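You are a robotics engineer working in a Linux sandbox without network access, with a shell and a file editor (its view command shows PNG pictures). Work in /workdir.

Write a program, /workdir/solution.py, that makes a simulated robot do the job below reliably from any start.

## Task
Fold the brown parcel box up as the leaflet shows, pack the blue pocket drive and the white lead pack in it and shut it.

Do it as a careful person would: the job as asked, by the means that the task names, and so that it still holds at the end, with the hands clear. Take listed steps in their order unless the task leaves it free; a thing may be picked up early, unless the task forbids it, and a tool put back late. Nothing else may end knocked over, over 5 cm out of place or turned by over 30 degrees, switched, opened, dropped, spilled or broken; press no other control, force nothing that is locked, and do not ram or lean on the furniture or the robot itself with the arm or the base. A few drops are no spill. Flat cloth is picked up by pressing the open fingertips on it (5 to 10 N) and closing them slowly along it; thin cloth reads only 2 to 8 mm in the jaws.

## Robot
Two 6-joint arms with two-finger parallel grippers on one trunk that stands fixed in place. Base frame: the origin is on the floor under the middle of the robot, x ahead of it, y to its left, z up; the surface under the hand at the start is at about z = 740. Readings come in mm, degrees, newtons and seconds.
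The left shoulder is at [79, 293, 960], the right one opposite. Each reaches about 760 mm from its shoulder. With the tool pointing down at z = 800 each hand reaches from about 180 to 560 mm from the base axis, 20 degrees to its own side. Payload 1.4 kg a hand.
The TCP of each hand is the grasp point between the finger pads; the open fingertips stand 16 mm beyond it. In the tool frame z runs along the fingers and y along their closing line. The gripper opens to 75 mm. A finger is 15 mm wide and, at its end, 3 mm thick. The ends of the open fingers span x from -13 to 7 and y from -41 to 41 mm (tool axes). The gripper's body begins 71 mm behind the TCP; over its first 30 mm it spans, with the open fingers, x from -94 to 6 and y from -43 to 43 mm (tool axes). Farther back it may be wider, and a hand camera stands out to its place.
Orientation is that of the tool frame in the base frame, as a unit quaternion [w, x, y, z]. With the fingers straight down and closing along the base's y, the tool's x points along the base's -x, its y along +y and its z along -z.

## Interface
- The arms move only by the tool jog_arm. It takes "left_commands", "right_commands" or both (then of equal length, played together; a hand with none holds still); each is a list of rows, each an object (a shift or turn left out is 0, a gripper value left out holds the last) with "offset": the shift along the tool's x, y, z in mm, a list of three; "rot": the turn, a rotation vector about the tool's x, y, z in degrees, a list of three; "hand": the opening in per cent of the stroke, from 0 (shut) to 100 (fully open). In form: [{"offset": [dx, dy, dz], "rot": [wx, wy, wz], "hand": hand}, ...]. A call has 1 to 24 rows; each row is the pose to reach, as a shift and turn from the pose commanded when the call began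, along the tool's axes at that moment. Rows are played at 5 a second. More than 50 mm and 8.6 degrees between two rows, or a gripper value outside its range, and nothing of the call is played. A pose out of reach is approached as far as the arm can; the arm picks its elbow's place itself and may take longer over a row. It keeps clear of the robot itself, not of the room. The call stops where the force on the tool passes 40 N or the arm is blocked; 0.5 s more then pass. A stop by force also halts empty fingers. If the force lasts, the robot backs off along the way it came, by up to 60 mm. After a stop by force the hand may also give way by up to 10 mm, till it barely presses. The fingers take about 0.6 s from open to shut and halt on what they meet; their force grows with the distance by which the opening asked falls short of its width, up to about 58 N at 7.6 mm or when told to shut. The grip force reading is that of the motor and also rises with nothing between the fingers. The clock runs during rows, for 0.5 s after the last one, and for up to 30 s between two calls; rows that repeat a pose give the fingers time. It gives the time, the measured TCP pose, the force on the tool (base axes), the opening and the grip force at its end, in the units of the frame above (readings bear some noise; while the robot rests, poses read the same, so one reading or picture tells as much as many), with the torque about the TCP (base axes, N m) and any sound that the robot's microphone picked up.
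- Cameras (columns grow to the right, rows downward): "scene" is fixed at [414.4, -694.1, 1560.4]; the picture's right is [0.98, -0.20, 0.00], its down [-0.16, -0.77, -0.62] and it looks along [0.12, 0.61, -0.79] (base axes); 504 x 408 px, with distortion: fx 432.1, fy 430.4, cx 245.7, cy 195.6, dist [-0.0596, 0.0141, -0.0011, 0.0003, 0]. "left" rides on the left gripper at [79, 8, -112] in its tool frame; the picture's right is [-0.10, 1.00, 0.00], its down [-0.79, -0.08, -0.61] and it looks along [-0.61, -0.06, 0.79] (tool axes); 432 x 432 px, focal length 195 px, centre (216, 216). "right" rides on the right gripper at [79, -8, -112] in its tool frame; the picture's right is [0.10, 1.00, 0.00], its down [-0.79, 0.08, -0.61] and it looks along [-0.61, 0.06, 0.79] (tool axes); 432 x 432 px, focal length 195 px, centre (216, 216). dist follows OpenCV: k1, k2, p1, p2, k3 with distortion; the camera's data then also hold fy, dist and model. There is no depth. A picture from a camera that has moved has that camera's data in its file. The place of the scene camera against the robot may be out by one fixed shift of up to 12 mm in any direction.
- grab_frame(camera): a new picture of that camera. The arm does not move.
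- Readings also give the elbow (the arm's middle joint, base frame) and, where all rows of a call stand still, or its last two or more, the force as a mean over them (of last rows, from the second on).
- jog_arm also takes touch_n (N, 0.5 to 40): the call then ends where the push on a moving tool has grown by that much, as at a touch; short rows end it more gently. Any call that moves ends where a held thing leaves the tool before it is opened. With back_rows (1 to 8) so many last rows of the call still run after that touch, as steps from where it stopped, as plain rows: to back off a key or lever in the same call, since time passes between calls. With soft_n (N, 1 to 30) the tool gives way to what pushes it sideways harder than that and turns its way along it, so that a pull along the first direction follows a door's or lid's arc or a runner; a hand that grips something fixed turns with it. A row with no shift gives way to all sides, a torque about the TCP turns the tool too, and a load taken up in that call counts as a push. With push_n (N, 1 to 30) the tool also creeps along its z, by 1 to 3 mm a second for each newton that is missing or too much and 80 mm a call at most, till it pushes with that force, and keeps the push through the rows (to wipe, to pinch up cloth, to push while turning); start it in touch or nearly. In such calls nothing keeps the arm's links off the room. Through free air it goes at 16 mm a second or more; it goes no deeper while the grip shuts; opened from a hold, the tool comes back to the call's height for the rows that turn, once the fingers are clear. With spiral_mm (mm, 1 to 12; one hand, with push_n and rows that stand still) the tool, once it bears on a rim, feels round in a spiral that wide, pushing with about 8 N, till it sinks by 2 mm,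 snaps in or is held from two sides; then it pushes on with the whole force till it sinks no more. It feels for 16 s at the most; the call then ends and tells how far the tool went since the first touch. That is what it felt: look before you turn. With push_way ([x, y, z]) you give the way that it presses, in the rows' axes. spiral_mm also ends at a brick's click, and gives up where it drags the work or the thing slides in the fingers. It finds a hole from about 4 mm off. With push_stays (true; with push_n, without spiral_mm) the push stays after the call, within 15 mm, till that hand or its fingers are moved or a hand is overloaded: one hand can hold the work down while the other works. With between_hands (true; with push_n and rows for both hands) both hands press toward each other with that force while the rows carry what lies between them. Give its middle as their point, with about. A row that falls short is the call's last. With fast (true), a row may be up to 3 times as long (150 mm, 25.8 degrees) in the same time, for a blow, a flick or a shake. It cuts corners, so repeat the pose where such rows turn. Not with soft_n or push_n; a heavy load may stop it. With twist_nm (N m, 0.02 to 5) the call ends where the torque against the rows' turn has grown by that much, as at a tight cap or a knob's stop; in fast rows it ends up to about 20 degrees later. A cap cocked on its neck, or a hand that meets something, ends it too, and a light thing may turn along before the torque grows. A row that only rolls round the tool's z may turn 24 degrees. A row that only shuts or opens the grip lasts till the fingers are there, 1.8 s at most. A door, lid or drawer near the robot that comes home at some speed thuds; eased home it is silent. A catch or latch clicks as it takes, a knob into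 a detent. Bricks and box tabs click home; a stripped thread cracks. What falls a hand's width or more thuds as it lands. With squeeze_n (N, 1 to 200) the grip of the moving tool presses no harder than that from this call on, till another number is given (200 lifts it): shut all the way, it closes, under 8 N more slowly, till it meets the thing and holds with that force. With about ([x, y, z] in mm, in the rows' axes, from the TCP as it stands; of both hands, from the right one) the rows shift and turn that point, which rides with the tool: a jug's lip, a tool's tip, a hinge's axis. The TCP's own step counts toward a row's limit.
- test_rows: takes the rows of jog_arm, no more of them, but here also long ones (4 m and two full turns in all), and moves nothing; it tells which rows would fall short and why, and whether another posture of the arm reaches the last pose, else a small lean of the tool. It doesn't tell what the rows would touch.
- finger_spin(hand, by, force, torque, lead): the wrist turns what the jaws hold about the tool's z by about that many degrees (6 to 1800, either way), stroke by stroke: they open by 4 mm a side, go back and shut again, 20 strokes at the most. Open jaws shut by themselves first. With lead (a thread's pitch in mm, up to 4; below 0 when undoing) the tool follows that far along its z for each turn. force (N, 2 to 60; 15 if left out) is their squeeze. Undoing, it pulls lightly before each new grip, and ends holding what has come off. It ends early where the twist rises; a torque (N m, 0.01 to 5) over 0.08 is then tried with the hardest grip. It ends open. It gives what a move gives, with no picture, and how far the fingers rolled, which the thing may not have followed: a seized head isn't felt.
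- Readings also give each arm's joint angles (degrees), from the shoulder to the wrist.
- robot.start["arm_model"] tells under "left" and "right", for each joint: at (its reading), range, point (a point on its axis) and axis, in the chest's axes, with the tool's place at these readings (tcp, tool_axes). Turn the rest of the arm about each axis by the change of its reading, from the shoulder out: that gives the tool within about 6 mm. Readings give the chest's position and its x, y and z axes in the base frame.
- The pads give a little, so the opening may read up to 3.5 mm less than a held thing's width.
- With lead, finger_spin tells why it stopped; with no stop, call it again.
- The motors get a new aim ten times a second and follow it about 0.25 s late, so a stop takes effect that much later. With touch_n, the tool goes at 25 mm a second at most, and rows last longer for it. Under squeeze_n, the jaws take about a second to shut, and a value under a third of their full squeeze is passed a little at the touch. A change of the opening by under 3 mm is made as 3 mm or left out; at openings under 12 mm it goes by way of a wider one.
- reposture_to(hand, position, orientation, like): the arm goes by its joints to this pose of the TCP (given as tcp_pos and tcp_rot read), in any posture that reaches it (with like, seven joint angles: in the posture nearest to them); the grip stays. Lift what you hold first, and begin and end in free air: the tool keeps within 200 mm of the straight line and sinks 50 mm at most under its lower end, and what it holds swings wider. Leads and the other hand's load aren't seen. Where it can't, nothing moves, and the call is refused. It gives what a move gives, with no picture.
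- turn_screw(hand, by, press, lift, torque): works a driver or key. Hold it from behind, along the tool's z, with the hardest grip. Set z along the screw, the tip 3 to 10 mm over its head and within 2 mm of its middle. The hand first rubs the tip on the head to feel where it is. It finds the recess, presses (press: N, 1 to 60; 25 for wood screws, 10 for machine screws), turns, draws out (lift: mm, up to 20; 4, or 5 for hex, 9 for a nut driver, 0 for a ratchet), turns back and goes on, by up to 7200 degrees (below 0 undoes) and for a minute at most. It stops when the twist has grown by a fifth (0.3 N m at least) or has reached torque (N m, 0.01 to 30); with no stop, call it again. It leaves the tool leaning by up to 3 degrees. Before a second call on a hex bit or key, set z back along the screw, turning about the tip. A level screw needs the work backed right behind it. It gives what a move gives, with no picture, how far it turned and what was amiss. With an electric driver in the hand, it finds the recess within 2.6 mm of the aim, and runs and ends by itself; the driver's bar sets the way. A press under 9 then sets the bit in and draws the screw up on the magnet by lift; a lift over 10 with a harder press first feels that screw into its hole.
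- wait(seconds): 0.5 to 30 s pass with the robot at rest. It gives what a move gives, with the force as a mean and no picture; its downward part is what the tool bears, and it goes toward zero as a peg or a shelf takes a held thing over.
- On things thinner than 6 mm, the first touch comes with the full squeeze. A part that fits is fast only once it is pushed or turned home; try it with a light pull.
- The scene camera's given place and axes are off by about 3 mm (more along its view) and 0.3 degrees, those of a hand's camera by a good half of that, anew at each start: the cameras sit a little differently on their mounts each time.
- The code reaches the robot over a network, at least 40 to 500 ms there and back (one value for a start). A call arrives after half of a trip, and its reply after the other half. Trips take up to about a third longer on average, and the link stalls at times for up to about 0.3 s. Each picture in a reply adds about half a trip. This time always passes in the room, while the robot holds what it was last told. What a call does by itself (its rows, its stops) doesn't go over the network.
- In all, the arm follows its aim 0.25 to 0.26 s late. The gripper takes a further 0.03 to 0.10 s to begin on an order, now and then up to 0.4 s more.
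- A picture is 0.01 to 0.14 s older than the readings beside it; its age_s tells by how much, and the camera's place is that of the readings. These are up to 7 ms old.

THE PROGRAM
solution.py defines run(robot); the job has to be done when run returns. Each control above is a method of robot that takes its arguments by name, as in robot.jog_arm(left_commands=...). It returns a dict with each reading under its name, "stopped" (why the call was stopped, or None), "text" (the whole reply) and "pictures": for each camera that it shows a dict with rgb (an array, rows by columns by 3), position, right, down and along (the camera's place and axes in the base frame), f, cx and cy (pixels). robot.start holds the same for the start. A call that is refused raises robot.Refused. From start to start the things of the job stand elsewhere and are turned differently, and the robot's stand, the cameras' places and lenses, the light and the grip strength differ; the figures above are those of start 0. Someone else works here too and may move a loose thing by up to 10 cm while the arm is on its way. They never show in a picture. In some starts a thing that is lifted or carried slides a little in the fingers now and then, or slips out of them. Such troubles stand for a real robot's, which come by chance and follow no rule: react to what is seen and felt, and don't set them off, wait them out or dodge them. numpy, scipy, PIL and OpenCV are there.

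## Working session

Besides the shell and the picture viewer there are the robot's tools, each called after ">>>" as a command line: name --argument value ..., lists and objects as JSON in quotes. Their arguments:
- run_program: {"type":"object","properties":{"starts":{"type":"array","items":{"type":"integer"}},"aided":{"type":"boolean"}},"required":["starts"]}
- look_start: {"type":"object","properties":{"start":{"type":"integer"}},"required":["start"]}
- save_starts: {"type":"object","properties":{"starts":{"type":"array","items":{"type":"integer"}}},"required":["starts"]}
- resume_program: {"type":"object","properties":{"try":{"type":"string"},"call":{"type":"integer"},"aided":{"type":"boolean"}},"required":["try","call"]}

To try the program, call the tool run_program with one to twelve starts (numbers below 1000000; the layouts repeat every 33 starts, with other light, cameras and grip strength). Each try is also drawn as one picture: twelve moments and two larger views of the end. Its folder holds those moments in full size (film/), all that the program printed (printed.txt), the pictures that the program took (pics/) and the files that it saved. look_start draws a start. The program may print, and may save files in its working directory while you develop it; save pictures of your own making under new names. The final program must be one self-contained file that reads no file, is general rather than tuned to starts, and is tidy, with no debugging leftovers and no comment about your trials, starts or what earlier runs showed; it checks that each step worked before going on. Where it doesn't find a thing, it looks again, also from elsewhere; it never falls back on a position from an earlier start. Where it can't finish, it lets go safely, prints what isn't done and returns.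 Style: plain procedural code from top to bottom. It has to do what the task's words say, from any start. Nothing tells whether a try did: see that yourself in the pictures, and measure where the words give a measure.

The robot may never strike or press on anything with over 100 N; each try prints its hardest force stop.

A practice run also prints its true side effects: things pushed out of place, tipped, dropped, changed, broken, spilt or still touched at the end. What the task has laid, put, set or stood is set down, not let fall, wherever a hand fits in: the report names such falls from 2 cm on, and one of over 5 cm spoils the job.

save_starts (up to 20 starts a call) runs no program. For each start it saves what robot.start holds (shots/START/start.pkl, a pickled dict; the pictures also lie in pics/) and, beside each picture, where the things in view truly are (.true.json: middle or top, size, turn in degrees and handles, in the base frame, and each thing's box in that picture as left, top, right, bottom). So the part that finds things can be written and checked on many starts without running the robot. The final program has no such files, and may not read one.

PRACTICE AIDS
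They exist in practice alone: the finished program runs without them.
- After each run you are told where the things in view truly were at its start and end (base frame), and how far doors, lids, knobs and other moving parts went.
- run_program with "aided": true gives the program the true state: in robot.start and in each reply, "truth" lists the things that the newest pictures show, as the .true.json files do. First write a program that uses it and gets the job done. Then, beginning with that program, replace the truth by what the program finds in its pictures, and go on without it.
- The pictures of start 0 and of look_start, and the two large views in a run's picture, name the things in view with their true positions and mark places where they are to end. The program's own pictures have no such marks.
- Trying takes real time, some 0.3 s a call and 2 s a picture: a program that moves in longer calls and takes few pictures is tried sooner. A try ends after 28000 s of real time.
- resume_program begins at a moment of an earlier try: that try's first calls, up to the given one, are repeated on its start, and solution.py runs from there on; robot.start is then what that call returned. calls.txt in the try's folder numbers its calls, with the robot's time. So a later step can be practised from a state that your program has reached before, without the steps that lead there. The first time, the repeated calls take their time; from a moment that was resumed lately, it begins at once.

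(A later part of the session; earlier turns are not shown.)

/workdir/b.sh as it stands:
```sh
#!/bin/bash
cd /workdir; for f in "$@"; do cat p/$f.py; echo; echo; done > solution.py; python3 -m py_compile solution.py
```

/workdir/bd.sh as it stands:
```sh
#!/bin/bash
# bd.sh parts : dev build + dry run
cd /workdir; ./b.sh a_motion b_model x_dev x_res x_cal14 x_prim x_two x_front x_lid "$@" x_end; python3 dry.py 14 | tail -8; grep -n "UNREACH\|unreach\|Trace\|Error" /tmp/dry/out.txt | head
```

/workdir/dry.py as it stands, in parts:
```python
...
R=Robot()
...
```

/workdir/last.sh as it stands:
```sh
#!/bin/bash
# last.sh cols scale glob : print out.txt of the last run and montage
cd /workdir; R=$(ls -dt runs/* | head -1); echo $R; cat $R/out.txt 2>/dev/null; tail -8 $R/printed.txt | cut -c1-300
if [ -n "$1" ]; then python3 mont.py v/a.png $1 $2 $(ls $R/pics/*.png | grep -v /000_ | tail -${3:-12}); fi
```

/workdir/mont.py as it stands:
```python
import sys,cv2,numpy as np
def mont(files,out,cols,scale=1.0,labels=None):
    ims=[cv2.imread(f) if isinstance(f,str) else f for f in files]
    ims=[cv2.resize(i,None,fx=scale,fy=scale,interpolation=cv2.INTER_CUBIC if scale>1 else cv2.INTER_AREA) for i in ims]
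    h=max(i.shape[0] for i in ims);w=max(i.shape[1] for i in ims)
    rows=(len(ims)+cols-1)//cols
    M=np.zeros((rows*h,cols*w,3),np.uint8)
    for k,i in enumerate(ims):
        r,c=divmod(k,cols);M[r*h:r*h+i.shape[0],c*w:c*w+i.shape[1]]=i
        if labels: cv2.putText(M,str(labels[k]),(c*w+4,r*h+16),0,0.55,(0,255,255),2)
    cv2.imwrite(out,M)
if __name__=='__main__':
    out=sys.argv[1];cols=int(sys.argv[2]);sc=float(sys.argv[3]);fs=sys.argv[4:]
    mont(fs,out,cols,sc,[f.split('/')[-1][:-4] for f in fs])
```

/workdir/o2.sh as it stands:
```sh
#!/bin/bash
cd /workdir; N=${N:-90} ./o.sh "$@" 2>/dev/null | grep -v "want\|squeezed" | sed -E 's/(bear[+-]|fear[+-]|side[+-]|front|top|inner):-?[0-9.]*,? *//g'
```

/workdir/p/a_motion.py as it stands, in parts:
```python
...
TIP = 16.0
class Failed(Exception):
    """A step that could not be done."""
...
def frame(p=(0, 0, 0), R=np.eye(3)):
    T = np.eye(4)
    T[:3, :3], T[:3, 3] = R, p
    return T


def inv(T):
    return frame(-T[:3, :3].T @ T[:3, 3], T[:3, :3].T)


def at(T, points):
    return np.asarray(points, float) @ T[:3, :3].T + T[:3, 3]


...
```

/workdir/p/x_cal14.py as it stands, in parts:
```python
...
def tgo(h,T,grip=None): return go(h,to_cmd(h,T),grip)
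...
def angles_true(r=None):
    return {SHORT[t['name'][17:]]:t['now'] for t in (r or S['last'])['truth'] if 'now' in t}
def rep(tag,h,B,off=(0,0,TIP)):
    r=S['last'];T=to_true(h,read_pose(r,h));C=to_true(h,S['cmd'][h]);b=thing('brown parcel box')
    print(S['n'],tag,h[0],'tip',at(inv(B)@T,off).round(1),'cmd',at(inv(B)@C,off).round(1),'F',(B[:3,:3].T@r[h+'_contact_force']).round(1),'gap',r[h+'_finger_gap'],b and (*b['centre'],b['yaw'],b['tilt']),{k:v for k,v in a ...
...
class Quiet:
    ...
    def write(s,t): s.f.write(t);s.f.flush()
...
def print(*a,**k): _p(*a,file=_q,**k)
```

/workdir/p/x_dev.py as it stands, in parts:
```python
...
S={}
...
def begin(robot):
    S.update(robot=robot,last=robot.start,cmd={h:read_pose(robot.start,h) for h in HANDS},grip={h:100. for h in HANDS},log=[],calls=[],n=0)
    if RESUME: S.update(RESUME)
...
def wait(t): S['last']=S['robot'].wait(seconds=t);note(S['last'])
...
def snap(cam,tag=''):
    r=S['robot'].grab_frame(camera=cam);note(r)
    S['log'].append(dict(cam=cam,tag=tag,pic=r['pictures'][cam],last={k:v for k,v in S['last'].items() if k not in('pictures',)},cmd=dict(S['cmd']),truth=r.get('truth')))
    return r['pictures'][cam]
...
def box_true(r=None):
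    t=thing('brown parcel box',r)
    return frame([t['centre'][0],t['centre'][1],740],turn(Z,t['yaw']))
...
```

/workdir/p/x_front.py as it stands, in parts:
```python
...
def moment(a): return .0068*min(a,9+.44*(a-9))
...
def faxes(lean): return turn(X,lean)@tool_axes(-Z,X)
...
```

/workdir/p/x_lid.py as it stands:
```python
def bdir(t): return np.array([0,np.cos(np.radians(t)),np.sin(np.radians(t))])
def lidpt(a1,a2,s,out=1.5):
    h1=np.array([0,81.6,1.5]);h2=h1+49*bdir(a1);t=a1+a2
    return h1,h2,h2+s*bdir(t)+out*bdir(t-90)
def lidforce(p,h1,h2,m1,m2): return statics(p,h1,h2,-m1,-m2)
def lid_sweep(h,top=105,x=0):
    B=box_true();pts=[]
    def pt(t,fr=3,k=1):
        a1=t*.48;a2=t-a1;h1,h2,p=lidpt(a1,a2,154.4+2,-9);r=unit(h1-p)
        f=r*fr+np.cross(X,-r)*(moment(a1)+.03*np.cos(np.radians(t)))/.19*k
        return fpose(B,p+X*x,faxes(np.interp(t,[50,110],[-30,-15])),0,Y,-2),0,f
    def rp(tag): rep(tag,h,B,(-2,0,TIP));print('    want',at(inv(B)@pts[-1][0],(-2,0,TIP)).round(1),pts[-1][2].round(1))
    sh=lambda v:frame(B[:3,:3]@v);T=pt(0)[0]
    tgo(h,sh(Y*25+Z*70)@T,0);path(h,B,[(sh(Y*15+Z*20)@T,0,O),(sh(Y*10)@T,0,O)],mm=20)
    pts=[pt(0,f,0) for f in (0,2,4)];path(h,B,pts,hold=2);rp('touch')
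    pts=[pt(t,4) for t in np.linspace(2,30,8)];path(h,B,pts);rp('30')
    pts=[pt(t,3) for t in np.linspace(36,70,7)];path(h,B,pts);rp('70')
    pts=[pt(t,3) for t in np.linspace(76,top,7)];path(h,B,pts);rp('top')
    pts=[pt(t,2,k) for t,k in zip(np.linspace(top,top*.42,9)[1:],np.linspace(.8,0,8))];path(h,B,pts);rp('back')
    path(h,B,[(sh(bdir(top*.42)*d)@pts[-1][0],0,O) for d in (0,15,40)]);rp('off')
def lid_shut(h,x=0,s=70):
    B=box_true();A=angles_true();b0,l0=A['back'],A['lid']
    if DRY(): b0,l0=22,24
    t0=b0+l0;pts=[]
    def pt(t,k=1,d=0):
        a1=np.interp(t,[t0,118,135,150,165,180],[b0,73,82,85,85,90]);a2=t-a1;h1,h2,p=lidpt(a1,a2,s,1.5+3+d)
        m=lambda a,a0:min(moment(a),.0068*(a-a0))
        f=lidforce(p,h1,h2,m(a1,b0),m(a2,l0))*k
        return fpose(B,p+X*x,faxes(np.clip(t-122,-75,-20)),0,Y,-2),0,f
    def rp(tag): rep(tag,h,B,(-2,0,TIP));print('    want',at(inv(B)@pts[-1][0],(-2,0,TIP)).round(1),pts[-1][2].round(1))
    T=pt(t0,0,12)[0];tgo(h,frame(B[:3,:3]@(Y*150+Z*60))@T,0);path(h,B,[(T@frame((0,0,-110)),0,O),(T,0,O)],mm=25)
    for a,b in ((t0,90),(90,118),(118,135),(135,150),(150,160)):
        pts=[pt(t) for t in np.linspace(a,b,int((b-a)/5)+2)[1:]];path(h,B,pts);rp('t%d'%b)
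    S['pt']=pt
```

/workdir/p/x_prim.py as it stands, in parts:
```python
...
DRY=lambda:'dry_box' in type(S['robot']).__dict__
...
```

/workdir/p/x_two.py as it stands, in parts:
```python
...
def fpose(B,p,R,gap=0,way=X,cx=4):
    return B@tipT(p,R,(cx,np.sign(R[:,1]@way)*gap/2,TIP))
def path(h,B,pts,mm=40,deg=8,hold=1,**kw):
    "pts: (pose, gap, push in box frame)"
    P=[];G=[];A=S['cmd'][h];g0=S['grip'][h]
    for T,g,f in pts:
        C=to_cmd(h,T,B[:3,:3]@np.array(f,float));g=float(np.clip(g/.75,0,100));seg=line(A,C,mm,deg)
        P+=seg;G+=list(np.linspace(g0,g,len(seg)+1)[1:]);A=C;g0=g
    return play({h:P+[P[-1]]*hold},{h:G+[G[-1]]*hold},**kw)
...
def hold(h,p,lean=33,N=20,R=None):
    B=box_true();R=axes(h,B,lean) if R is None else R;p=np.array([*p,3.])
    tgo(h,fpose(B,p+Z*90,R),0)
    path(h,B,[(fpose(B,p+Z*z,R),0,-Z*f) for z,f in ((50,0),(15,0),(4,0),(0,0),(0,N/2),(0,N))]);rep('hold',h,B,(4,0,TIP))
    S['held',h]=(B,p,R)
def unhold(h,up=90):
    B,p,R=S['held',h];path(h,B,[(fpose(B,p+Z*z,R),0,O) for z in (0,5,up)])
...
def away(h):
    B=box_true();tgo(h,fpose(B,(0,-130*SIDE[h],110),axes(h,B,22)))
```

```bash
cd /workdir && python3 - <<'E'
s=open('p/x_lid.py').read()
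i=s.index('def lid_shut')
s=s[:i]+'''def lid_shut(h,x=0,s=125):
    B=box_true();A=angles_true();b0,l0=A['back'],A['lid']
    if DRY(): b0,l0=22,24
    t0=b0+l0;pts=[]
    def pt(t,k=1,d=0):
        a1=np.interp(t,[t0,118,135,150,165,180],[b0,70,78,83,85,90]);a2=t-a1;h1,h2,p=lidpt(a1,a2,s,1.5+3+d+np.interp(t,[40,72],[14,0]))
        m=lambda a,a0:min(moment(a),.0068*(a-a0))
        f=lidforce(p,h1,h2,m(a1,b0),m(a2,l0))*k
        return fpose(B,p+X*x,faxes(np.clip(t-170,-50,-15)),0,Y,-2),0,f
    def rp(tag): rep(tag,h,B,(-2,0,TIP));print('    want',at(inv(B)@pts[-1][0],(-2,0,TIP)).round(1),pts[-1][2].round(1))
    T=pt(t0,0,8)[0];sh=lambda v:frame(B[:3,:3]@v);tgo(h,sh(Y*70+Z*70)@T,0);path(h,B,[(sh(Y*50+Z*10)@T,0,O),(T,0,O)],mm=25)
    for a,b in ((t0,90),(90,118),(118,135),(135,150),(150,160)):
        pts=[pt(t) for t in np.linspace(a,b,int((b-a)/5)+2)[1:]];path(h,B,pts);rp('t%d'%b)
    S['pt']=pt
'''
open('p/x_lid.py','w').write(s)
E
cat > p/e14.py <<'E'
def run(robot):
    begin(robot);L,R='left','right'
    away(L);hold(L,(0,-30),N=15);lid_sweep(R);snap('scene');unhold(L,120)
    B=box_true();R0=faxes(45);P=lambda z,f:(fpose(B,(0,-76,z),R0,0,Y,-2),0,-Z*f)
    tgo(L,P(100,0)[0],0);path(L,B,[P(65,0),P(56,0),P(53,5),P(53,10)],hold=2);rep('strip',L,B,(-2,0,TIP))
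    lid_shut(R);snap('scene');snap('left');snap('right')
    for t in (165,170):
        path(R,B,[S['pt'](t-2.5),S['pt'](t)],hold=2);rep('t%d'%t,R,B,(-2,0,TIP))
    path(L,B,[P(53,0),(fpose(B,(0,-85,60),R0,0,Y,-2),0,O),(fpose(B,(0,-120,80),R0,0,Y,-2),0,O)])
    for t in (175,180):
        path(R,B,[S['pt'](t-2.5),S['pt'](t)],hold=2);rep('t%d'%t,R,B,(-2,0,TIP))
    T=S['pt'](180)[0]
    for f in (8,14):
        path(R,B,[(T,0,-Z*f)],hold=3);rep('f%d'%f,R,B,(-2,0,TIP))
    path(R,B,[(T,0,O),(frame(Z*10)@T,0,O),(frame(Z*80)@T,0,O)],mm=15,hold=3);rep('off',R,B,(-2,0,TIP));wait(3);rep('off',R,B,(-2,0,TIP))
    snap('scene');snap('left');snap('right')
E
./bd.sh e14
```

```text
 0
dry: calls 38 time 63
```

>>> resume_program --try "038_start14" --call 359 --aided true

```text
start 14: the program ran to its end; ended at 887 s after 17 calls; force stops 1, the hardest at 40 N; side effects: carton roll is still touched; picture: runs/039_start14/film.png
truly, at the start (base frame, mm): brown parcel box middle [457.0, -95.0, 741.0], turned -170.0 degrees; blue pocket drive middle [451.0, 251.0, 748.0], turned 68.0 degrees; brown parcel box inside top [458.0, -97.0, 743.0], turned -170.0 degrees; white lead pack middle [299.0, 215.0, 750.0], turned -19.0 degrees; brown parcel box right side middle [350.0, -114.0, 741.0], turned to 0.0 degrees (shut 90.0, open 0.0); brown parcel box right front ear middle [332.0, -8.0, 741.0], turned to -0.0 degrees (shut 90.0, open 0.0); brown parcel box front wall middle [439.0, 9.0, 741.0], turned to -0.0 degrees (shut 90.0, open 0.0); brown parcel box right back ear middle [368.0, -218.0, 741.0], turned to 0.0 degrees (shut 90.0, open 0.0); brown parcel box wall top middle [435.0, 37.0, 741.0], turned to -0.0 degrees (shut 90.0, open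 0.0); brown parcel box inner wall middle [430.0, 64.0, 741.0], turned to 0.0 degrees (shut 90.0, open 0.0); brown parcel box back wall middle [475.0, -200.0, 741.0], turned to -0.0 degrees (shut 90.0, open 0.0); brown parcel box left side middle [565.0, -77.0, 741.0], turned to 0.0 degrees (shut 90.0, open 0.0); brown parcel box left front ear middle [546.0, 29.0, 741.0], turned to -0.0 degrees (shut 90.0, open 0.0); brown parcel box right lid wing middle [396.0, -320.0, 741.0], turned to 0.0 degrees (shut 90.0, open 0.0); brown parcel box left back ear middle [582.0, -181.0, 741.0], turned to 0.0 degrees (shut 90.0, open 0.0); brown parcel box lid middle [493.0, -300.0, 741.0], turned to 0.0 degrees (shut 90.0, open 0.0)
truly, at the end (base frame, mm): brown parcel box middle [378.0, -63.0, 741.0], turned 173.0 degrees; blue pocket drive middle [451.0, 251.0, 748.0], turned 68.0 degrees; brown parcel box inside top [377.0, -65.0, 743.0], turned 173.0 degrees; white lead pack middle [299.0, 215.0, 750.0], turned -19.0 degrees; brown parcel box wall top middle [387.0, 15.0, 790.0], turned to 93.2 degrees (shut 90.0, open 0.0); brown parcel box front wall middle [388.0, 18.0, 766.0], turned to 89.4 degrees (shut 90.0, open 0.0); brown parcel box lid flap middle [342.0, -344.0, 762.0], turned to 91.8 degrees (shut 90.0, open 0.0); brown parcel box inner wall middle [387.0, 11.0, 766.0], turned to 86.0 degrees (shut 90.0, open 0.0); brown parcel box lid middle [351.0, -269.0, 742.0], turned to -0.1 degrees (shut 90.0, open 0.0); brown parcel box right side middle [294.0, -53.0, 766.0], turned to 89.6 degrees (shut 90.0, open 0.0); brown parcel box left side middle [461.0, -74.0, 766.0], turned to 89.7 degrees (shut 90.0, open 0.0); brown parcel box right lid wing middle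 [272.0, -262.0, 760.0], turned to 89.5 degrees (shut 90.0, open 0.0); brown parcel box left lid wing middle [430.0, -282.0, 760.0], turned to 91.1 degrees (shut 90.0, open 0.0); brown parcel box right back ear middle [311.0, -137.0, 766.0], turned to 83.4 degrees (shut 90.0, open 0.0); brown parcel box left back ear middle [424.0, -151.0, 766.0], turned to 83.0 degrees (shut 90.0, open 0.0); brown parcel box back wall middle [364.0, -169.0, 742.0], turned to 0.0 degrees (shut 90.0, open 0.0)
truly, parts that move: brown parcel box right side turns from 90 (shut) to 0 (open) degrees: 0 at the start, 0 to 89.7 on the way, 89.6 at the end; brown parcel box right front ear turns from 90 (shut) to 0 (open) degrees: -0 at the start, -0 to -0 on the way, -0 at the end; brown parcel box front wall turns from 90 (shut) to 0 (open) degrees: -0 at the start, -0 to 90 on the way, 89.4 at the end; brown parcel box right back ear turns from 90 (shut) to 0 (open) degrees: 0 at the start, 0 to 83.7 on the way, 83.4 at the end; brown parcel box wall top turns from 90 (shut) to 0 (open) degrees: -0 at the start, -0 to 93.4 on the way, 93.2 at the end; brown parcel box inner wall turns from 90 (shut) to 0 (open) degrees: 0 at the start, 0 to 86 on the way, 86 at the end; brown parcel box back wall turns from 90 (shut) to 0 (open) degrees: -0 at the start, -0.2 to 0.1 on the way, 0 at the end; brown parcel box left side turns from 90 (shut) to 0 (open) degrees: 0 at the start, 0 to 89.7 on the way, 89.7 at the end
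```

```bash
cd /workdir && cat o.sh; cut -c1-220 runs/039*/out.txt | head -30; tail -22 runs/039*/calls.txt | cut -c1-200
```

```text
#!/bin/bash
cd /workdir; ./last.sh "$@" | cut -c1-300 | grep -v "^right_\|^chest\|^left joints\|ear50\|ear95\|clamp" | sed "s/'//g; s/\.0, /,/g; s/: /:/g; s/  */ /g" | head -${N:-70}
256 hold l tip [  1.4 -33.1  -0.1] cmd [ 16.6 -55.7 -16.8] F [-0.1 -0.3 20.4] gap 0.0 (377.0, -63.0, 741.0, 173.0, 0) {'inner': 85.9, 'front': 89.4, 'top': 93.3, 'wing-': 91.1, 'side-': 89.7, 'side+': 89.6, 'flap': 91.5,
259 touch r tip [  3.2 282.9  12. ] cmd [  2.6 275.8  15.9] F [ 1.3  3.7 -1.3] gap 0.0 (377.0, -63.0, 741.0, 173.0, 0) {'flap': 109.1, 'inner': 85.9, 'front': 89.4, 'top': 93.3, 'side-': 89.7, 'side+': 89.6, 'wing+': 89.
    want [ -0.  287.   10.5] [ 0.  -4.  -0.2]
260 30 r tip [  1.7 252.6 101.9] cmd [  0.9 251.7 103. ] F [ 0.1  0.3 -1.1] gap 0.0 (378.0, -63.0, 741.0, 173.0, 0) {'inner': 85.9, 'front': 89.4, 'top': 93.3, 'side-': 89.7, 'side+': 89.6, 'flap': 91.8, 'bear-': 83.0, '
    want [ -0.  260.   99.7] [ 0.  -3.8 -1.5]
261 70 r tip [ -1.1 164.1 178.1] cmd [ -0.4 164.9 178.4] F [-0.2  0.2 -1.8] gap 0.0 (378.0, -63.0, 741.0, 173.0, 0) {'inner': 85.9, 'front': 89.4, 'top': 93.3, 'side-': 89.7, 'side+': 89.6, 'bear-': 83.0, 'bear+': 83.4, 
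    want [ -0.  167.4 178.7] [ 0.  -2.  -2.4]
262 top r tip [ -1.2  65.6 186.5] cmd [ -1.2  64.5 185.6] F [1.5 0.1 0.2] gap 0.0 (378.0, -63.0, 741.0, 173.0, 0) {'inner': 85.9, 'front': 89.4, 'top': 93.3, 'side-': 89.7, 'side+': 89.6, 'bear-': 83.0, 'bear+': 83.4, 'w
    want [  0.   63.7 188. ] [ 0.  -0.6 -3.1]
263 back r tip [  0.9 232.1 135.1] cmd [ -0.1 231.1 134.8] F [ 2.  -0.2 -2. ] gap 0.0 (378.0, -63.0, 741.0, 173.0, 0) {'inner': 85.9, 'front': 89.4, 'top': 93.3, 'side-': 89.7, 'side+': 89.6, 'bear-': 83.0, 'bear+': 83.4
    want [ -0.  233.3 134.5] [ 0.  -1.5 -1.3]
264 off r tip [  0.3 260.8 160.8] cmd [  0.1 262.1 162.3] F [ 0.1  0.3 -0.9] gap 0.0 (378.0, -63.0, 741.0, 173.0, 0) {'inner': 85.9, 'front': 89.4, 'top': 93.3, 'side-': 89.7, 'side+': 89.6, 'bear-': 83.0, 'bear+': 83.4,
    want [ -0.  233.3 134.5] [ 0.  -1.5 -1.3]
268 strip l tip [  1.  -78.4  49.7] cmd [  0.2 -91.8  31.1] F [-3.5  0.3 11.2] gap 0.0 (378.0, -63.0, 741.0, 173.0, 0) {'top': 93.2, 'front': 89.9, 'side+': 89.6, 'side-': 89.7, 'flap': 91.8, 'wing+': 89.5, 'bear+': 83.4
  !! 886.8 ow 4 (right hand): the force on the tool passed its limit at 40 N (the readings are from after the stop); the commanded pose is now the measured one']
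Traceback (most recent call last):
  File "solution.py", line 625, in run
    try: _run(robot)
         ~~~~^^^^^^^
  File "solution.py", line 610, in run
    lid_shut(R);snap('scene');snap('left');snap('right')
    ~~~~~~~~^^^
  File "solution.py", line 599, in lid_shut
    T=pt(t0,0,8)[0];sh=lambda v:frame(B[:3,:3]@v);tgo(h,sh(Y*70+Z*70)@T,0);path(h,B,[(sh(Y*50+Z*10)@T,0,O),(T,0,O)],mm=25)
                                                                           ~~~~^^^^^^^^^^^^^^^^^^^^^^^^^^^^^^^^^^^^^^^^^^^
  File "solution.py", line 466, in path
    return play({h:P+[P[-1]]*hold},{h:G+[G[-1]]*hold},**kw)
  File "solution.py", line 310, in play
    if not S.get('lenient'): raise Failed('short')
                             ^^^^^^^^^^^^^^^^^^^^^
355 837.6 s jog_arm
356 840.8 s jog_arm
357 843.6 s jog_arm
358 846.3 s jog_arm
359 848.9 s jog_arm
360 852.5 s jog_arm
361 854.2 s jog_arm
362 856.6 s jog_arm
363 860.2 s jog_arm
364 862.2 s jog_arm
365 864.0 s jog_arm
366 866.6 s jog_arm
367 869.0 s jog_arm
368 871.4 s jog_arm
369 874.0 s jog_arm
370 875.6 s jog_arm
371 875.9 s grab_frame
372 878.1 s jog_arm
373 881.5 s jog_arm
374 883.5 s jog_arm
375 885.3 s jog_arm
376 886.8 s jog_arm
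```

View /workdir/runs/039_start14/film.png

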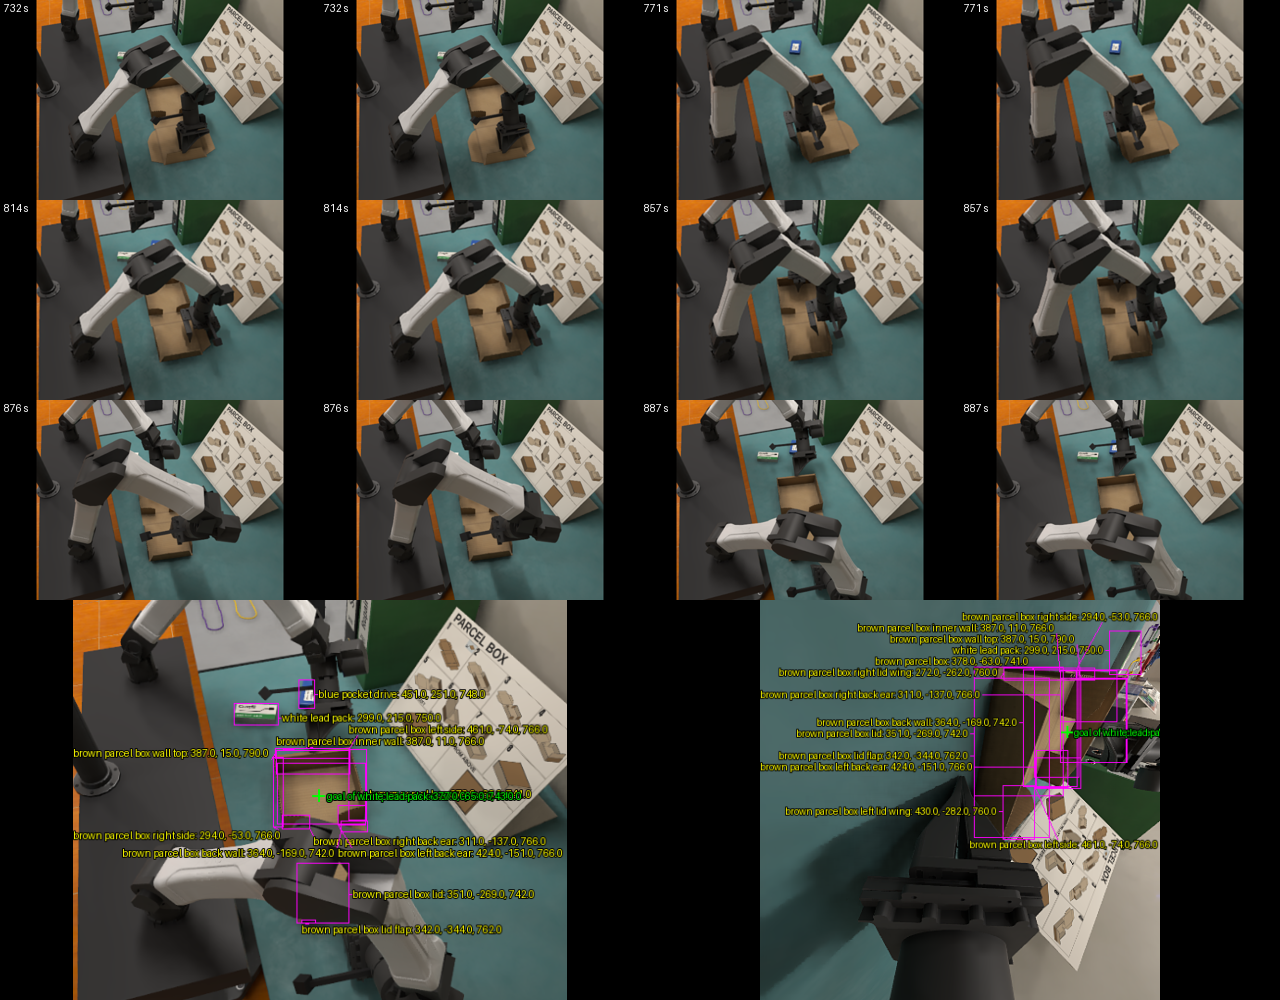

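```bash
cd /workdir && python3 - <<'E'
s=open('p/x_lid.py').read()
i=s.index('def lid_sweep');j=s.index('def lid_shut')
s=s[:i]+'''def lid_sweep(h,top=105,x=0):
    B=box_true();pts=[];R=faxes(-12);off=(-2,np.sign(R[:,1]@Y)*37.5,TIP)
    P=lambda p:fpose(B,p+X*x,R,75,Y,-2)
    def pt(t,k=1):
        a1=t*.52;a2=t-a1;h1,h2,p=lidpt(a1,a2,154.4,1.5)
        over=np.interp(t,[24,55],[0,20])
        f=-Y*np.interp(t,[0,16,35,60,105],[5,5,2,1.2,1.5])+Z*np.interp(t,[0,6,20,35],[0,1.2,1.2,0])
        p=p-Z*over if t<102 else lidpt(a1,a2,134.4,1.5)[2]
        return P(p),75,f*k
    def rp(tag): rep(tag,h,B,off);print('    want',at(inv(B)@pts[-1][0],off).round(1),pts[-1][2].round(1))
    e=np.array([0,285,0.]);tgo(h,P(e+Y*10+Z*80),100)
    pts=[(P(e+Y*10+Z*z),75,-Z*f) for z,f in ((20,0),(5,0),(0,3))];path(h,B,pts);rp('down')
    pts=[(P(e),75,-Z*3-Y*f) for f in (0,3,6)];path(h,B,pts,hold=2);rp('edge')
    pts=[pt(t) for t in (0,1,2,4,7,10,14,18,22)];path(h,B,pts);rp('22')
    pts=[pt(t) for t in np.linspace(27,60,7)];path(h,B,pts);rp('60')
    pts=[pt(t) for t in np.linspace(66,top,8)];path(h,B,pts);rp('top')
    pts=[pt(t,k) for t,k in zip(np.linspace(top,top*.36,9)[1:],np.linspace(.8,0,8))];path(h,B,pts);rp('back')
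    path(h,B,[(frame(Z*d)@pts[-1][0],75,O) for d in (0,30,90)]);rp('off')
    if not DRY() and angles_true()['back']<12: raise Failed('lid')
'''+s[j:]
open('p/x_lid.py','w').write(s)
E
./bd.sh e14
```

```text
 0
dry: calls 38 time 63
```

>>> resume_program --try "038_start14" --call 359 --aided true

```text
start 14: the program ran to its end; ended at 876 s after 11 calls; force stops 0; side effects: carton is still touched; picture: runs/040_start14/film.png
truly, at the start (base frame, mm): brown parcel box middle [457.0, -95.0, 741.0], turned -170.0 degrees; blue pocket drive middle [451.0, 251.0, 748.0], turned 68.0 degrees; brown parcel box inside top [458.0, -97.0, 743.0], turned -170.0 degrees; white lead pack middle [299.0, 215.0, 750.0], turned -19.0 degrees; brown parcel box right side middle [350.0, -114.0, 741.0], turned to 0.0 degrees (shut 90.0, open 0.0); brown parcel box right front ear middle [332.0, -8.0, 741.0], turned to -0.0 degrees (shut 90.0, open 0.0); brown parcel box front wall middle [439.0, 9.0, 741.0], turned to -0.0 degrees (shut 90.0, open 0.0); brown parcel box right back ear middle [368.0, -218.0, 741.0], turned to 0.0 degrees (shut 90.0, open 0.0); brown parcel box wall top middle [435.0, 37.0, 741.0], turned to -0.0 degrees (shut 90.0, open 0.0); brown parcel box inner wall middle [430.0, 64.0, 741.0], turned to 0.0 degrees (shut 90.0, open 0.0); brown parcel box back wall middle [475.0, -200.0, 741.0], turned to -0.0 degrees (shut 90.0, open 0.0); brown parcel box left side middle [565.0, -77.0, 741.0], turned to 0.0 degrees (shut 90.0, open 0.0); brown parcel box left front ear middle [546.0, 29.0, 741.0], turned to -0.0 degrees (shut 90.0, open 0.0); brown parcel box right lid wing middle [396.0, -320.0, 741.0], turned to 0.0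 degrees (shut 90.0, open 0.0); brown parcel box left back ear middle [582.0, -181.0, 741.0], turned to 0.0 degrees (shut 90.0, open 0.0); brown parcel box lid middle [493.0, -300.0, 741.0], turned to 0.0 degrees (shut 90.0, open 0.0)
truly, at the end (base frame, mm): brown parcel box middle [378.0, -63.0, 741.0], turned 173.0 degrees; blue pocket drive middle [451.0, 251.0, 748.0], turned 68.0 degrees; brown parcel box inside top [377.0, -65.0, 743.0], turned 173.0 degrees; white lead pack middle [299.0, 215.0, 750.0], turned -19.0 degrees; brown parcel box inner wall middle [387.0, 11.0, 766.0], turned to 85.9 degrees (shut 90.0, open 0.0); brown parcel box front wall middle [388.0, 18.0, 766.0], turned to 89.4 degrees (shut 90.0, open 0.0); brown parcel box wall top middle [387.0, 15.0, 790.0], turned to 93.3 degrees (shut 90.0, open 0.0); brown parcel box right front ear middle [333.0, 22.0, 766.0], turned to 89.6 degrees (shut 90.0, open 0.0); brown parcel box left side middle [461.0, -74.0, 766.0], turned to 89.7 degrees (shut 90.0, open 0.0); brown parcel box right side middle [294.0, -53.0, 766.0], turned to 89.6 degrees (shut 90.0, open 0.0); brown parcel box left back ear middle [424.0, -151.0, 766.0], turned to 83.0 degrees (shut 90.0, open 0.0); brown parcel box right back ear middle [311.0, -137.0, 766.0], turned to 83.4 degrees (shut 90.0, open 0.0); brown parcel box back wall middle [364.0, -169.0, 741.0], turned to 0.0 degrees (shut 90.0, open 0.0); brown parcel box lid flap middle [344.0, -324.0, 819.0], turned to 91.9 degrees (shut 90.0, open 0.0); brown parcel box right lid wing middle [274.0, -249.0, 790.0], turned to 89.5 degrees (shut 90.0, open 0.0); brown parcel box lid middle [352.0, -263.0, 771.0], turned to 22.6 degrees (shut 90.0, open 0.0)
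truly, parts that move: brown parcel box right side turns from 90 (shut) to 0 (open) degrees: 0 at the start, 0 to 89.6 on the way, 89.6 at the end; brown parcel box right front ear turns from 90 (shut) to 0 (open) degrees: -0 at the start, -0 to 89.6 on the way, 89.6 at the end; brown parcel box front wall turns from 90 (shut) to 0 (open) degrees: -0 at the start, -0 to 89.4 on the way, 89.4 at the end; brown parcel box right back ear turns from 90 (shut) to 0 (open) degrees: 0 at the start, 0 to 83.4 on the way, 83.4 at the end; brown parcel box wall top turns from 90 (shut) to 0 (open) degrees: -0 at the start, -0 to 93.3 on the way, 93.3 at the end; brown parcel box inner wall turns from 90 (shut) to 0 (open) degrees: 0 at the start, 0 to 85.9 on the way, 85.9 at the end; brown parcel box back wall turns from 90 (shut) to 0 (open) degrees: -0 at the start, -0 to 11 on the way, 0 at the end; brown parcel box left side turns from 90 (shut) to 0 (open) degrees: 0 at the start, 0 to 89.7 on the way, 89.7 at the end
```

```bash
cd /workdir && ./o2.sh 4 0.7 8; cat last.sh
```

```text
runs/040_start14
256 hold l tip [ 1.8 -32.8 0. ] cmd [ 16.6 -55.7 -16.8] F [-0.8 0.1 19.8] gap 0.0 (377,-63,741,173,0) {wing-:91.1, flap:91.5, wing+:89.5}
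258 down r tip [ 0.7 296.8 -0.3] cmd [ -0.9 296.7 -1.2] F [ 2.3 -0.7 3.4] gap 74.5 (377,-63,741,173,0) {flap:91.5, wing+:89.5, wing-:91.1, }
259 edge r tip [ 1.3 283.1 -0.1] cmd [ 0.7 267.6 -0.4] F [0.9 3.8 4.7] gap 75.1 (378,-63,741,173,0) {flap:91.5, wing+:89.5, wing-:91.1, }
260 22 r tip [ 1.3 271.3 67.2] cmd [ 1.8 259.9 68.9] F [-0.2 4.2 -0.7] gap 74.9 (378,-63,741,173,0) {flap:91.5, lid:10.9, wing+:89.5, wing-:91.1, back:11.0}
261 60 r tip [ 1.4 207.5 139.3] cmd [ 0.3 198.3 140.1] F [-0. 2.6 -0.6] gap 74.9 (378,-63,741,173,0) {flap:91.5, lid:51.8, wing+:89.5, wing-:91.1, back:7.6}
262 top r tip [ -1.2 72.2 171.8] cmd [ -1.2 71.1 172. ] F [ 1.8 1.5 -0.8] gap 74.7 (378,-63,741,173,0) {wing+:89.5, wing-:91.1, lid:22.6, flap:91.9}
263 back r tip [ 1.2 252. 103.7] cmd [ 0.9 250.7 102.6] F [-0.5 -0.3 1. ] gap 74.7 (378,-63,741,173,0) {flap:91.9, lid:22.6, wing+:89.5, wing-:91.1, }
264 off r tip [ 1.6 251.1 191.4] cmd [ 0.8 250.7 192.6] F [ 0.3 0. -1.5] gap 74.7 (378,-63,741,173,0) {flap:91.9, wing+:89.5, lid:22.6, wing-:91.1}
Traceback (most recent call last):
 File "solution.py", line 629, in run
 try:_run(robot)
 ~~~~^^^^^^^
 File "solution.py", line 611, in run
 away(L);hold(L,(0,-30),N=15);lid_sweep(R);snap(scene);unhold(L,120)
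 ~~~~~~~~~^^^
 File "solution.py", line 592, in lid_sweep
 if not DRY() and angles_true()[back]<12:raise Failed(lid)
 ^^^^^^^^^^^^^^^^^^^
<run_path>.Failed:lid

#!/bin/bash
# last.sh cols scale glob : print out.txt of the last run and montage
cd /workdir; R=$(ls -dt runs/* | head -1); echo $R; cat $R/out.txt 2>/dev/null; tail -8 $R/printed.txt | cut -c1-300
if [ -n "$1" ]; then python3 mont.py v/a.png $1 $2 $(ls $R/pics/*.png | grep -v /000_ | tail -${3:-12}); fi
```

```bash
cd /workdir && python3 - <<'E'
s=open('p/x_lid.py').read()
i=s.index('def lid_sweep');j=s.index('def lid_shut')
s=s[:i]+'''def lid_lift(h,top=42,x=0):
    B=box_true();pts=[];R=faxes(-12);off=(-2,np.sign(R[:,1]@Y)*37.5,TIP)
    P=lambda p:fpose(B,p+X*x,R,75,Y,-2)
    def pt(t):
        return P(lidpt(t/2,t/2,154.4,1.5)[2]),75,-Y*np.interp(t,[16,42],[5,3.5])+Z*np.interp(t,[0,6,20,35],[0,1.2,1.2,0])
    def rp(tag): rep(tag,h,B,off);print('    want',at(inv(B)@pts[-1][0],off).round(1),pts[-1][2].round(1))
    e=np.array([0,285,0.]);tgo(h,P(e+Y*10+Z*80),100)
    pts=[(P(e+Y*10+Z*z),75,-Z*f) for z,f in ((20,0),(5,0),(0,3))];path(h,B,pts);rp('down')
    pts=[(P(e),75,-Z*3-Y*f) for f in (0,3,6)];path(h,B,pts,hold=2);rp('edge')
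    pts=[pt(t) for t in [0,1,2,4,7]+list(np.linspace(10,top,9))];path(h,B,pts);rp('lifted')
    T=pts[-1][0];sh=lambda v:frame(B[:3,:3]@v)
    path(h,B,[(sh(Y*d+Z*z)@T,75,O) for d,z in ((3,-3),(25,-20),(55,-40))]);rp('free')
def lid_sweep(h,top=105,x=0):
    B=box_true();A=angles_true();b0,l0=A['back'],A['lid'];pts=[];R=faxes(-5);off=(-2,np.sign(R[:,1]@Y)*37.5,TIP)
    if DRY(): b0,l0=6,6
    t0=b0+l0;P=lambda p:fpose(B,p+X*x,R,75,Y,-2);sh=lambda v:frame(B[:3,:3]@v)
    def pt(a1,a2,k=1):
        t=a1+a2;p=lidpt(a1,a2,154.4,1.5)[2]-Z*20 if t<88 else lidpt(a1,a2,134.4,1.5)[2]
        return P(p),75,-Y*np.interp(t,[20,60],[3,1.5])*k
    def rp(tag): rep(tag,h,B,off);print('    want',at(inv(B)@pts[-1][0],off).round(1),pts[-1][2].round(1))
    T=pt(b0,l0)[0];tgo(h,sh(Y*20+Z*50)@T,100);path(h,B,[(sh(Y*15)@T,75,O),(T,75,O)],mm=20)
    b1,l1=top*.55,top*.45;ang=lambda u:(b0+(b1-b0)*u,l0+(l1-l0)*u)
    pts=[pt(*ang(u)) for u in np.linspace(0,.5,9)];path(h,B,pts);rp('half')
    pts=[pt(*ang(u)) for u in np.linspace(.55,1,8)];path(h,B,pts);rp('top')
    pts=[pt(b1*u,l1*u,k) for u,k in zip(np.linspace(1,.42,8)[1:],np.linspace(.8,0,7))];path(h,B,pts);rp('back')
    path(h,B,[(sh(Y*d+Z*z)@pts[-1][0],75,O) for d,z in ((12,0),(15,60))]);rp('off')
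    if not DRY() and angles_true()['back']<12: raise Failed('lid')
'''+s[j:]
open('p/x_lid.py','w').write(s)
E
sed -i 's/lid_sweep(R)/lid_lift(R);lid_sweep(R)/' p/e14.py; ./bd.sh e14
```

```text
 0
dry: calls 41 time 69
```

>>> resume_program --try "038_start14" --call 359 --aided true

```text
start 14: the program ran to its end; ended at 881 s after 14 calls; force stops 0; side effects: carton is still touched; picture: runs/041_start14/film.png
truly, at the start (base frame, mm): brown parcel box middle [457.0, -95.0, 741.0], turned -170.0 degrees; blue pocket drive middle [451.0, 251.0, 748.0], turned 68.0 degrees; brown parcel box inside top [458.0, -97.0, 743.0], turned -170.0 degrees; white lead pack middle [299.0, 215.0, 750.0], turned -19.0 degrees; brown parcel box right side middle [350.0, -114.0, 741.0], turned to 0.0 degrees (shut 90.0, open 0.0); brown parcel box right front ear middle [332.0, -8.0, 741.0], turned to -0.0 degrees (shut 90.0, open 0.0); brown parcel box front wall middle [439.0, 9.0, 741.0], turned to -0.0 degrees (shut 90.0, open 0.0); brown parcel box right back ear middle [368.0, -218.0, 741.0], turned to 0.0 degrees (shut 90.0, open 0.0); brown parcel box wall top middle [435.0, 37.0, 741.0], turned to -0.0 degrees (shut 90.0, open 0.0); brown parcel box inner wall middle [430.0, 64.0, 741.0], turned to 0.0 degrees (shut 90.0, open 0.0); brown parcel box back wall middle [475.0, -200.0, 741.0], turned to -0.0 degrees (shut 90.0, open 0.0); brown parcel box left side middle [565.0, -77.0, 741.0], turned to 0.0 degrees (shut 90.0, open 0.0); brown parcel box left front ear middle [546.0, 29.0, 741.0], turned to -0.0 degrees (shut 90.0, open 0.0); brown parcel box right lid wing middle [396.0, -320.0, 741.0], turned to 0.0 degrees (shut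 90.0, open 0.0); brown parcel box left back ear middle [582.0, -181.0, 741.0], turned to 0.0 degrees (shut 90.0, open 0.0); brown parcel box lid middle [493.0, -300.0, 741.0], turned to 0.0 degrees (shut 90.0, open 0.0)
truly, at the end (base frame, mm): brown parcel box middle [378.0, -63.0, 741.0], turned 173.0 degrees; blue pocket drive middle [451.0, 251.0, 748.0], turned 68.0 degrees; brown parcel box inside top [377.0, -65.0, 743.0], turned 173.0 degrees; white lead pack middle [299.0, 215.0, 750.0], turned -19.0 degrees; brown parcel box inner wall middle [387.0, 11.0, 766.0], turned to 85.9 degrees (shut 90.0, open 0.0); brown parcel box front wall middle [388.0, 18.0, 766.0], turned to 89.4 degrees (shut 90.0, open 0.0); brown parcel box wall top middle [387.0, 15.0, 790.0], turned to 93.2 degrees (shut 90.0, open 0.0); brown parcel box left side middle [461.0, -74.0, 766.0], turned to 89.7 degrees (shut 90.0, open 0.0); brown parcel box right side middle [294.0, -53.0, 766.0], turned to 89.6 degrees (shut 90.0, open 0.0); brown parcel box lid flap middle [345.0, -324.0, 822.0], turned to 91.4 degrees (shut 90.0, open 0.0); brown parcel box left back ear middle [424.0, -151.0, 766.0], turned to 83.0 degrees (shut 90.0, open 0.0); brown parcel box right back ear middle [311.0, -137.0, 766.0], turned to 83.4 degrees (shut 90.0, open 0.0); brown parcel box back wall middle [364.0, -169.0, 742.0], turned to 2.1 degrees (shut 90.0, open 0.0); brown parcel box lid middle [352.0, -263.0, 773.0], turned to 21.1 degrees (shut 90.0, open 0.0); brown parcel box right lid wing middle [274.0, -248.0, 792.0], turned to 89.5 degrees (shut 90.0, open 0.0); brown parcel box left lid wing middle [431.0, -268.0, 792.0], turned to 91.1 degrees (shut 90.0, open 0.0)
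truly, parts that move: brown parcel box right side turns from 90 (shut) to 0 (open) degrees: 0 at the start, 0 to 89.6 on the way, 89.6 at the end; brown parcel box right front ear turns from 90 (shut) to 0 (open) degrees: -0 at the start, -0 to -0 on the way, -0 at the end; brown parcel box front wall turns from 90 (shut) to 0 (open) degrees: -0 at the start, -0 to 89.4 on the way, 89.4 at the end; brown parcel box right back ear turns from 90 (shut) to 0 (open) degrees: 0 at the start, 0 to 83.4 on the way, 83.4 at the end; brown parcel box wall top turns from 90 (shut) to 0 (open) degrees: -0 at the start, -0 to 93.3 on the way, 93.2 at the end; brown parcel box inner wall turns from 90 (shut) to 0 (open) degrees: 0 at the start, 0 to 85.9 on the way, 85.9 at the end; brown parcel box back wall turns from 90 (shut) to 0 (open) degrees: -0 at the start, -0 to 19 on the way, 2.1 at the end; brown parcel box left side turns from 90 (shut) to 0 (open) degrees: 0 at the start, 0 to 89.7 on the way, 89.7 at the end
```

```bash
cd /workdir && ./o2.sh 4 0.7 8
```

```text
runs/041_start14
256 hold l tip [ 1.8 -32.8 0. ] cmd [ 16.6 -55.7 -16.8] F [-0.8 0.1 19.8] gap 0.0 (377,-63,741,173,0) {wing-:91.1, flap:91.5, wing+:89.5}
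258 down r tip [ 0.7 296.8 -0.3] cmd [ -0.9 296.7 -1.2] F [ 2.3 -0.7 3.4] gap 74.5 (377,-63,741,173,0) {flap:91.5, wing+:89.5, wing-:91.1, }
259 edge r tip [ 1.3 283.1 -0.1] cmd [ 0.7 267.6 -0.4] F [0.9 3.8 4.7] gap 75.1 (378,-63,741,173,0) {flap:91.5, wing+:89.5, wing-:91.1, }
260 lifted r tip [ 1.5 239.4 121.7] cmd [ 0.6 232.1 121.9] F [ 4.8 2.6 -0.3] gap 74.9 (378,-63,741,173,0) {flap:91.5, lid:24.2, wing+:89.5, wing-:91.1, back:19.0}
261 free r tip [ -0.7 299. 81.9] cmd [ 0.5 298.1 81.3] F [-0.9 0.3 -0.1] gap 74.7 (378,-63,741,173,0) {flap:91.9, lid:4.1, wing+:89.5, wing-:91.1, back:1.2}
264 half r tip [ 1.3 219.3 132. ] cmd [ 0. 208.3 131.2] F [-1.2 2.6 -0.2] gap 74.9 (378,-63,741,173,0) {flap:91.8, lid:38,wing+:89.5, wing-:91.1, back:15.8}
265 top r tip [ -1.8 69.5 174.3] cmd [ -0.9 68.8 173. ] F [ 2.7 2.3 -0.9] gap 74.7 (378,-63,741,173,0) {back:2.1, wing-:91.1, wing+:89.5, lid:21.1, flap:91.4}
266 back r tip [ 1.3 238.3 107. ] cmd [ 0.9 238.4 108.1] F [-0.5 -0.3 1.6] gap 74.7 (378,-63,741,173,0) {flap:91.4, lid:21.1, wing+:89.5, wing-:91.1, back:2.1}
267 off r tip [ 0.7 254. 166.8] cmd [ 0.8 253.4 168.1] F [-1.3 0.1 -1.5] gap 74.7 (378,-63,741,173,0) {flap:91.4, back:2.1, lid:21.1, wing+:89.5, wing-:91.1}
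Traceback (most recent call last):
 File "solution.py", line 637, in run
 try:_run(robot)
 ~~~~^^^^^^^
 File "solution.py", line 619, in run
 away(L);hold(L,(0,-30),N=15);lid_lift(R);lid_sweep(R);snap(scene);unhold(L,120)
 ~~~~~~~~~^^^
 File "solution.py", line 600, in lid_sweep
 if not DRY() and angles_true()[back]<12:raise Failed(lid)
 ^^^^^^^^^^^^^^^^^^^
<run_path>.Failed:lid
```

```bash
cd /workdir && python3 - <<'E'
s=open('p/x_lid.py').read()
i=s.index('def lid_sweep');j=s.index('def lid_shut')
s=s[:i]+'''def lid_sweep(h,top=112,x=0):
    B=box_true();A=angles_true();b0,l0=A['back'],A['lid'];pts=[];off=(-2,np.sign(faxes(0)[:,1]@Y)*37.5,TIP)
    if DRY(): b0,l0=6,8
    sh=lambda v:frame(B[:3,:3]@v)
    def pt(a1,a2,k=1):
        t=a1+a2;h1,h2,c=lidpt(a1,a2,154.4,1.5);p=c-30*bdir(max(t,40))
        m=lambda a,a0:min(moment(a),.0068*max(a-a0,0))
        f=bdir(max(t,40)+90)*(m(a1,b0)/.165+.2)*k
        return fpose(B,p+X*x,faxes(np.clip(t-120,-50,-10)),75,Y,-2),75,f
    def rp(tag): rep(tag,h,B,off);print('    want',at(inv(B)@pts[-1][0],off).round(1),pts[-1][2].round(1))
    T=pt(b0,l0)[0];tgo(h,sh(Y*45+Z*50)@T,100);path(h,B,[(sh(Y*45)@T,75,O),(T,75,O)],mm=20)
    b1,l1=top*.56,top*.44;ang=lambda u:(b0+(b1-b0)*u,l0+(l1-l0)*u)
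    pts=[pt(*ang(u)) for u in np.linspace(0,.4,7)];path(h,B,pts);rp('half')
    pts=[pt(*ang(u)) for u in np.linspace(.46,1,10)];path(h,B,pts);rp('top')
    pts=[pt(b1*u,l1*u,k) for u,k in zip(np.linspace(1,.4,8)[1:],np.linspace(.8,0,7))];path(h,B,pts);rp('back')
    path(h,B,[(sh(bdir(40)*d+Y*10)@pts[-1][0],75,O) for d in (0,70)]);rp('off')
    if not DRY() and angles_true()['back']<12: raise Failed('lid')
'''+s[j:]
s=s.replace("def lid_lift(h,top=42","def lid_lift(h,top=60").replace("lidpt(t/2,t/2,154.4,1.5)[2]),75,-Y*np.interp(t,[16,42],[5,3.5])","lidpt(t*.52,t*.48,154.4,1.5)[2]),75,-Y*np.interp(t,[16,60],[5,3])").replace("np.linspace(10,top,9)","np.linspace(10,top,12)").replace("((3,-3),(25,-20),(55,-40))","((4,-3),(45,-35),(95,-80))")
open('p/x_lid.py','w').write(s)
E
./bd.sh e14
```

```text
 0
dry: calls 41 time 71
```

>>> resume_program --try "038_start14" --call 359 --aided true

```text
start 14: the program ran to its end; ended at 879 s after 12 calls; force stops 0; side effects: carton is still touched; carton lid is still touched; picture: runs/042_start14/film.png
truly, at the start (base frame, mm): brown parcel box middle [457.0, -95.0, 741.0], turned -170.0 degrees; blue pocket drive middle [451.0, 251.0, 748.0], turned 68.0 degrees; brown parcel box inside top [458.0, -97.0, 743.0], turned -170.0 degrees; white lead pack middle [299.0, 215.0, 750.0], turned -19.0 degrees; brown parcel box right side middle [350.0, -114.0, 741.0], turned to 0.0 degrees (shut 90.0, open 0.0); brown parcel box right front ear middle [332.0, -8.0, 741.0], turned to -0.0 degrees (shut 90.0, open 0.0); brown parcel box front wall middle [439.0, 9.0, 741.0], turned to -0.0 degrees (shut 90.0, open 0.0); brown parcel box right back ear middle [368.0, -218.0, 741.0], turned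 to 0.0 degrees (shut 90.0, open 0.0); brown parcel box wall top middle [435.0, 37.0, 741.0], turned to -0.0 degrees (shut 90.0, open 0.0); brown parcel box inner wall middle [430.0, 64.0, 741.0], turned to 0.0 degrees (shut 90.0, open 0.0); brown parcel box back wall middle [475.0, -200.0, 741.0], turned to -0.0 degrees (shut 90.0, open 0.0); brown parcel box left side middle [565.0, -77.0, 741.0], turned to 0.0 degrees (shut 90.0, open 0.0); brown parcel box left front ear middle [546.0, 29.0, 741.0], turned to -0.0 degrees (shut 90.0, open 0.0); brown parcel box right lid wing middle [396.0, -320.0, 741.0], turned to 0.0 degrees (shut 90.0, open 0.0); brown parcel box left back ear middle [582.0, -181.0, 741.0], turned to 0.0 degrees (shut 90.0, open 0.0); brown parcel box lid middle [493.0, -300.0, 741.0], turned to 0.0 degrees (shut 90.0, open 0.0)
truly, at the end (base frame, mm): brown parcel box middle [378.0, -63.0, 741.0], turned 173.0 degrees; blue pocket drive middle [451.0, 251.0, 748.0], turned 68.0 degrees; brown parcel box inside top [377.0, -65.0, 743.0], turned 173.0 degrees; white lead pack middle [299.0, 215.0, 750.0], turned -19.0 degrees; brown parcel box lid flap middle [374.0, -93.0, 926.0], turned to 91.8 degrees (shut 90.0, open 0.0); brown parcel box inner wall middle [387.0, 11.0, 766.0], turned to 85.9 degrees (shut 90.0, open 0.0); brown parcel box front wall middle [388.0, 18.0, 766.0], turned to 89.4 degrees (shut 90.0, open 0.0); brown parcel box wall top middle [387.0, 15.0, 790.0], turned to 93.2 degrees (shut 90.0, open 0.0); brown parcel box right front ear middle [333.0, 22.0, 766.0], turned to 89.6 degrees (shut 90.0, open 0.0); brown parcel box lid middle [368.0, -136.0, 861.0], turned to 36.9 degrees (shut 90.0, open 0.0); brown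 parcel box left side middle [461.0, -74.0, 766.0], turned to 89.5 degrees (shut 90.0, open 0.0); brown parcel box right side middle [294.0, -53.0, 766.0], turned to 89.5 degrees (shut 90.0, open 0.0); brown parcel box right lid wing middle [292.0, -107.0, 858.0], turned to 89.5 degrees (shut 90.0, open 0.0); brown parcel box back wall middle [366.0, -152.0, 765.0], turned to 71.3 degrees (shut 90.0, open 0.0); brown parcel box left back ear middle [424.0, -149.0, 766.0], turned to 88.3 degrees (shut 90.0, open 0.0); leaflet middle [724.0, -62.0, 873.0], turned -82.0 degrees
truly, parts that move: brown parcel box right side turns from 90 (shut) to 0 (open) degrees: 0 at the start, 0 to 89.6 on the way, 89.5 at the end; brown parcel box right front ear turns from 90 (shut) to 0 (open) degrees: -0 at the start, -0 to 89.6 on the way, 89.6 at the end; brown parcel box front wall turns from 90 (shut) to 0 (open) degrees: -0 at the start, -0 to 89.4 on the way, 89.4 at the end; brown parcel box right back ear turns from 90 (shut) to 0 (open) degrees: 0 at the start, 0 to 88.3 on the way, 88.3 at the end; brown parcel box wall top turns from 90 (shut) to 0 (open) degrees: -0 at the start, -0 to 93.3 on the way, 93.2 at the end; brown parcel box inner wall turns from 90 (shut) to 0 (open) degrees: 0 at the start, 0 to 85.9 on the way, 85.9 at the end; brown parcel box back wall turns from 90 (shut) to 0 (open) degrees: -0 at the start, -0 to 71.3 on the way, 71.3 at the end; brown parcel box left side turns from 90 (shut) to 0 (open) degrees: 0 at the start, 0 to 89.7 on the way, 89.5 at the end
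```

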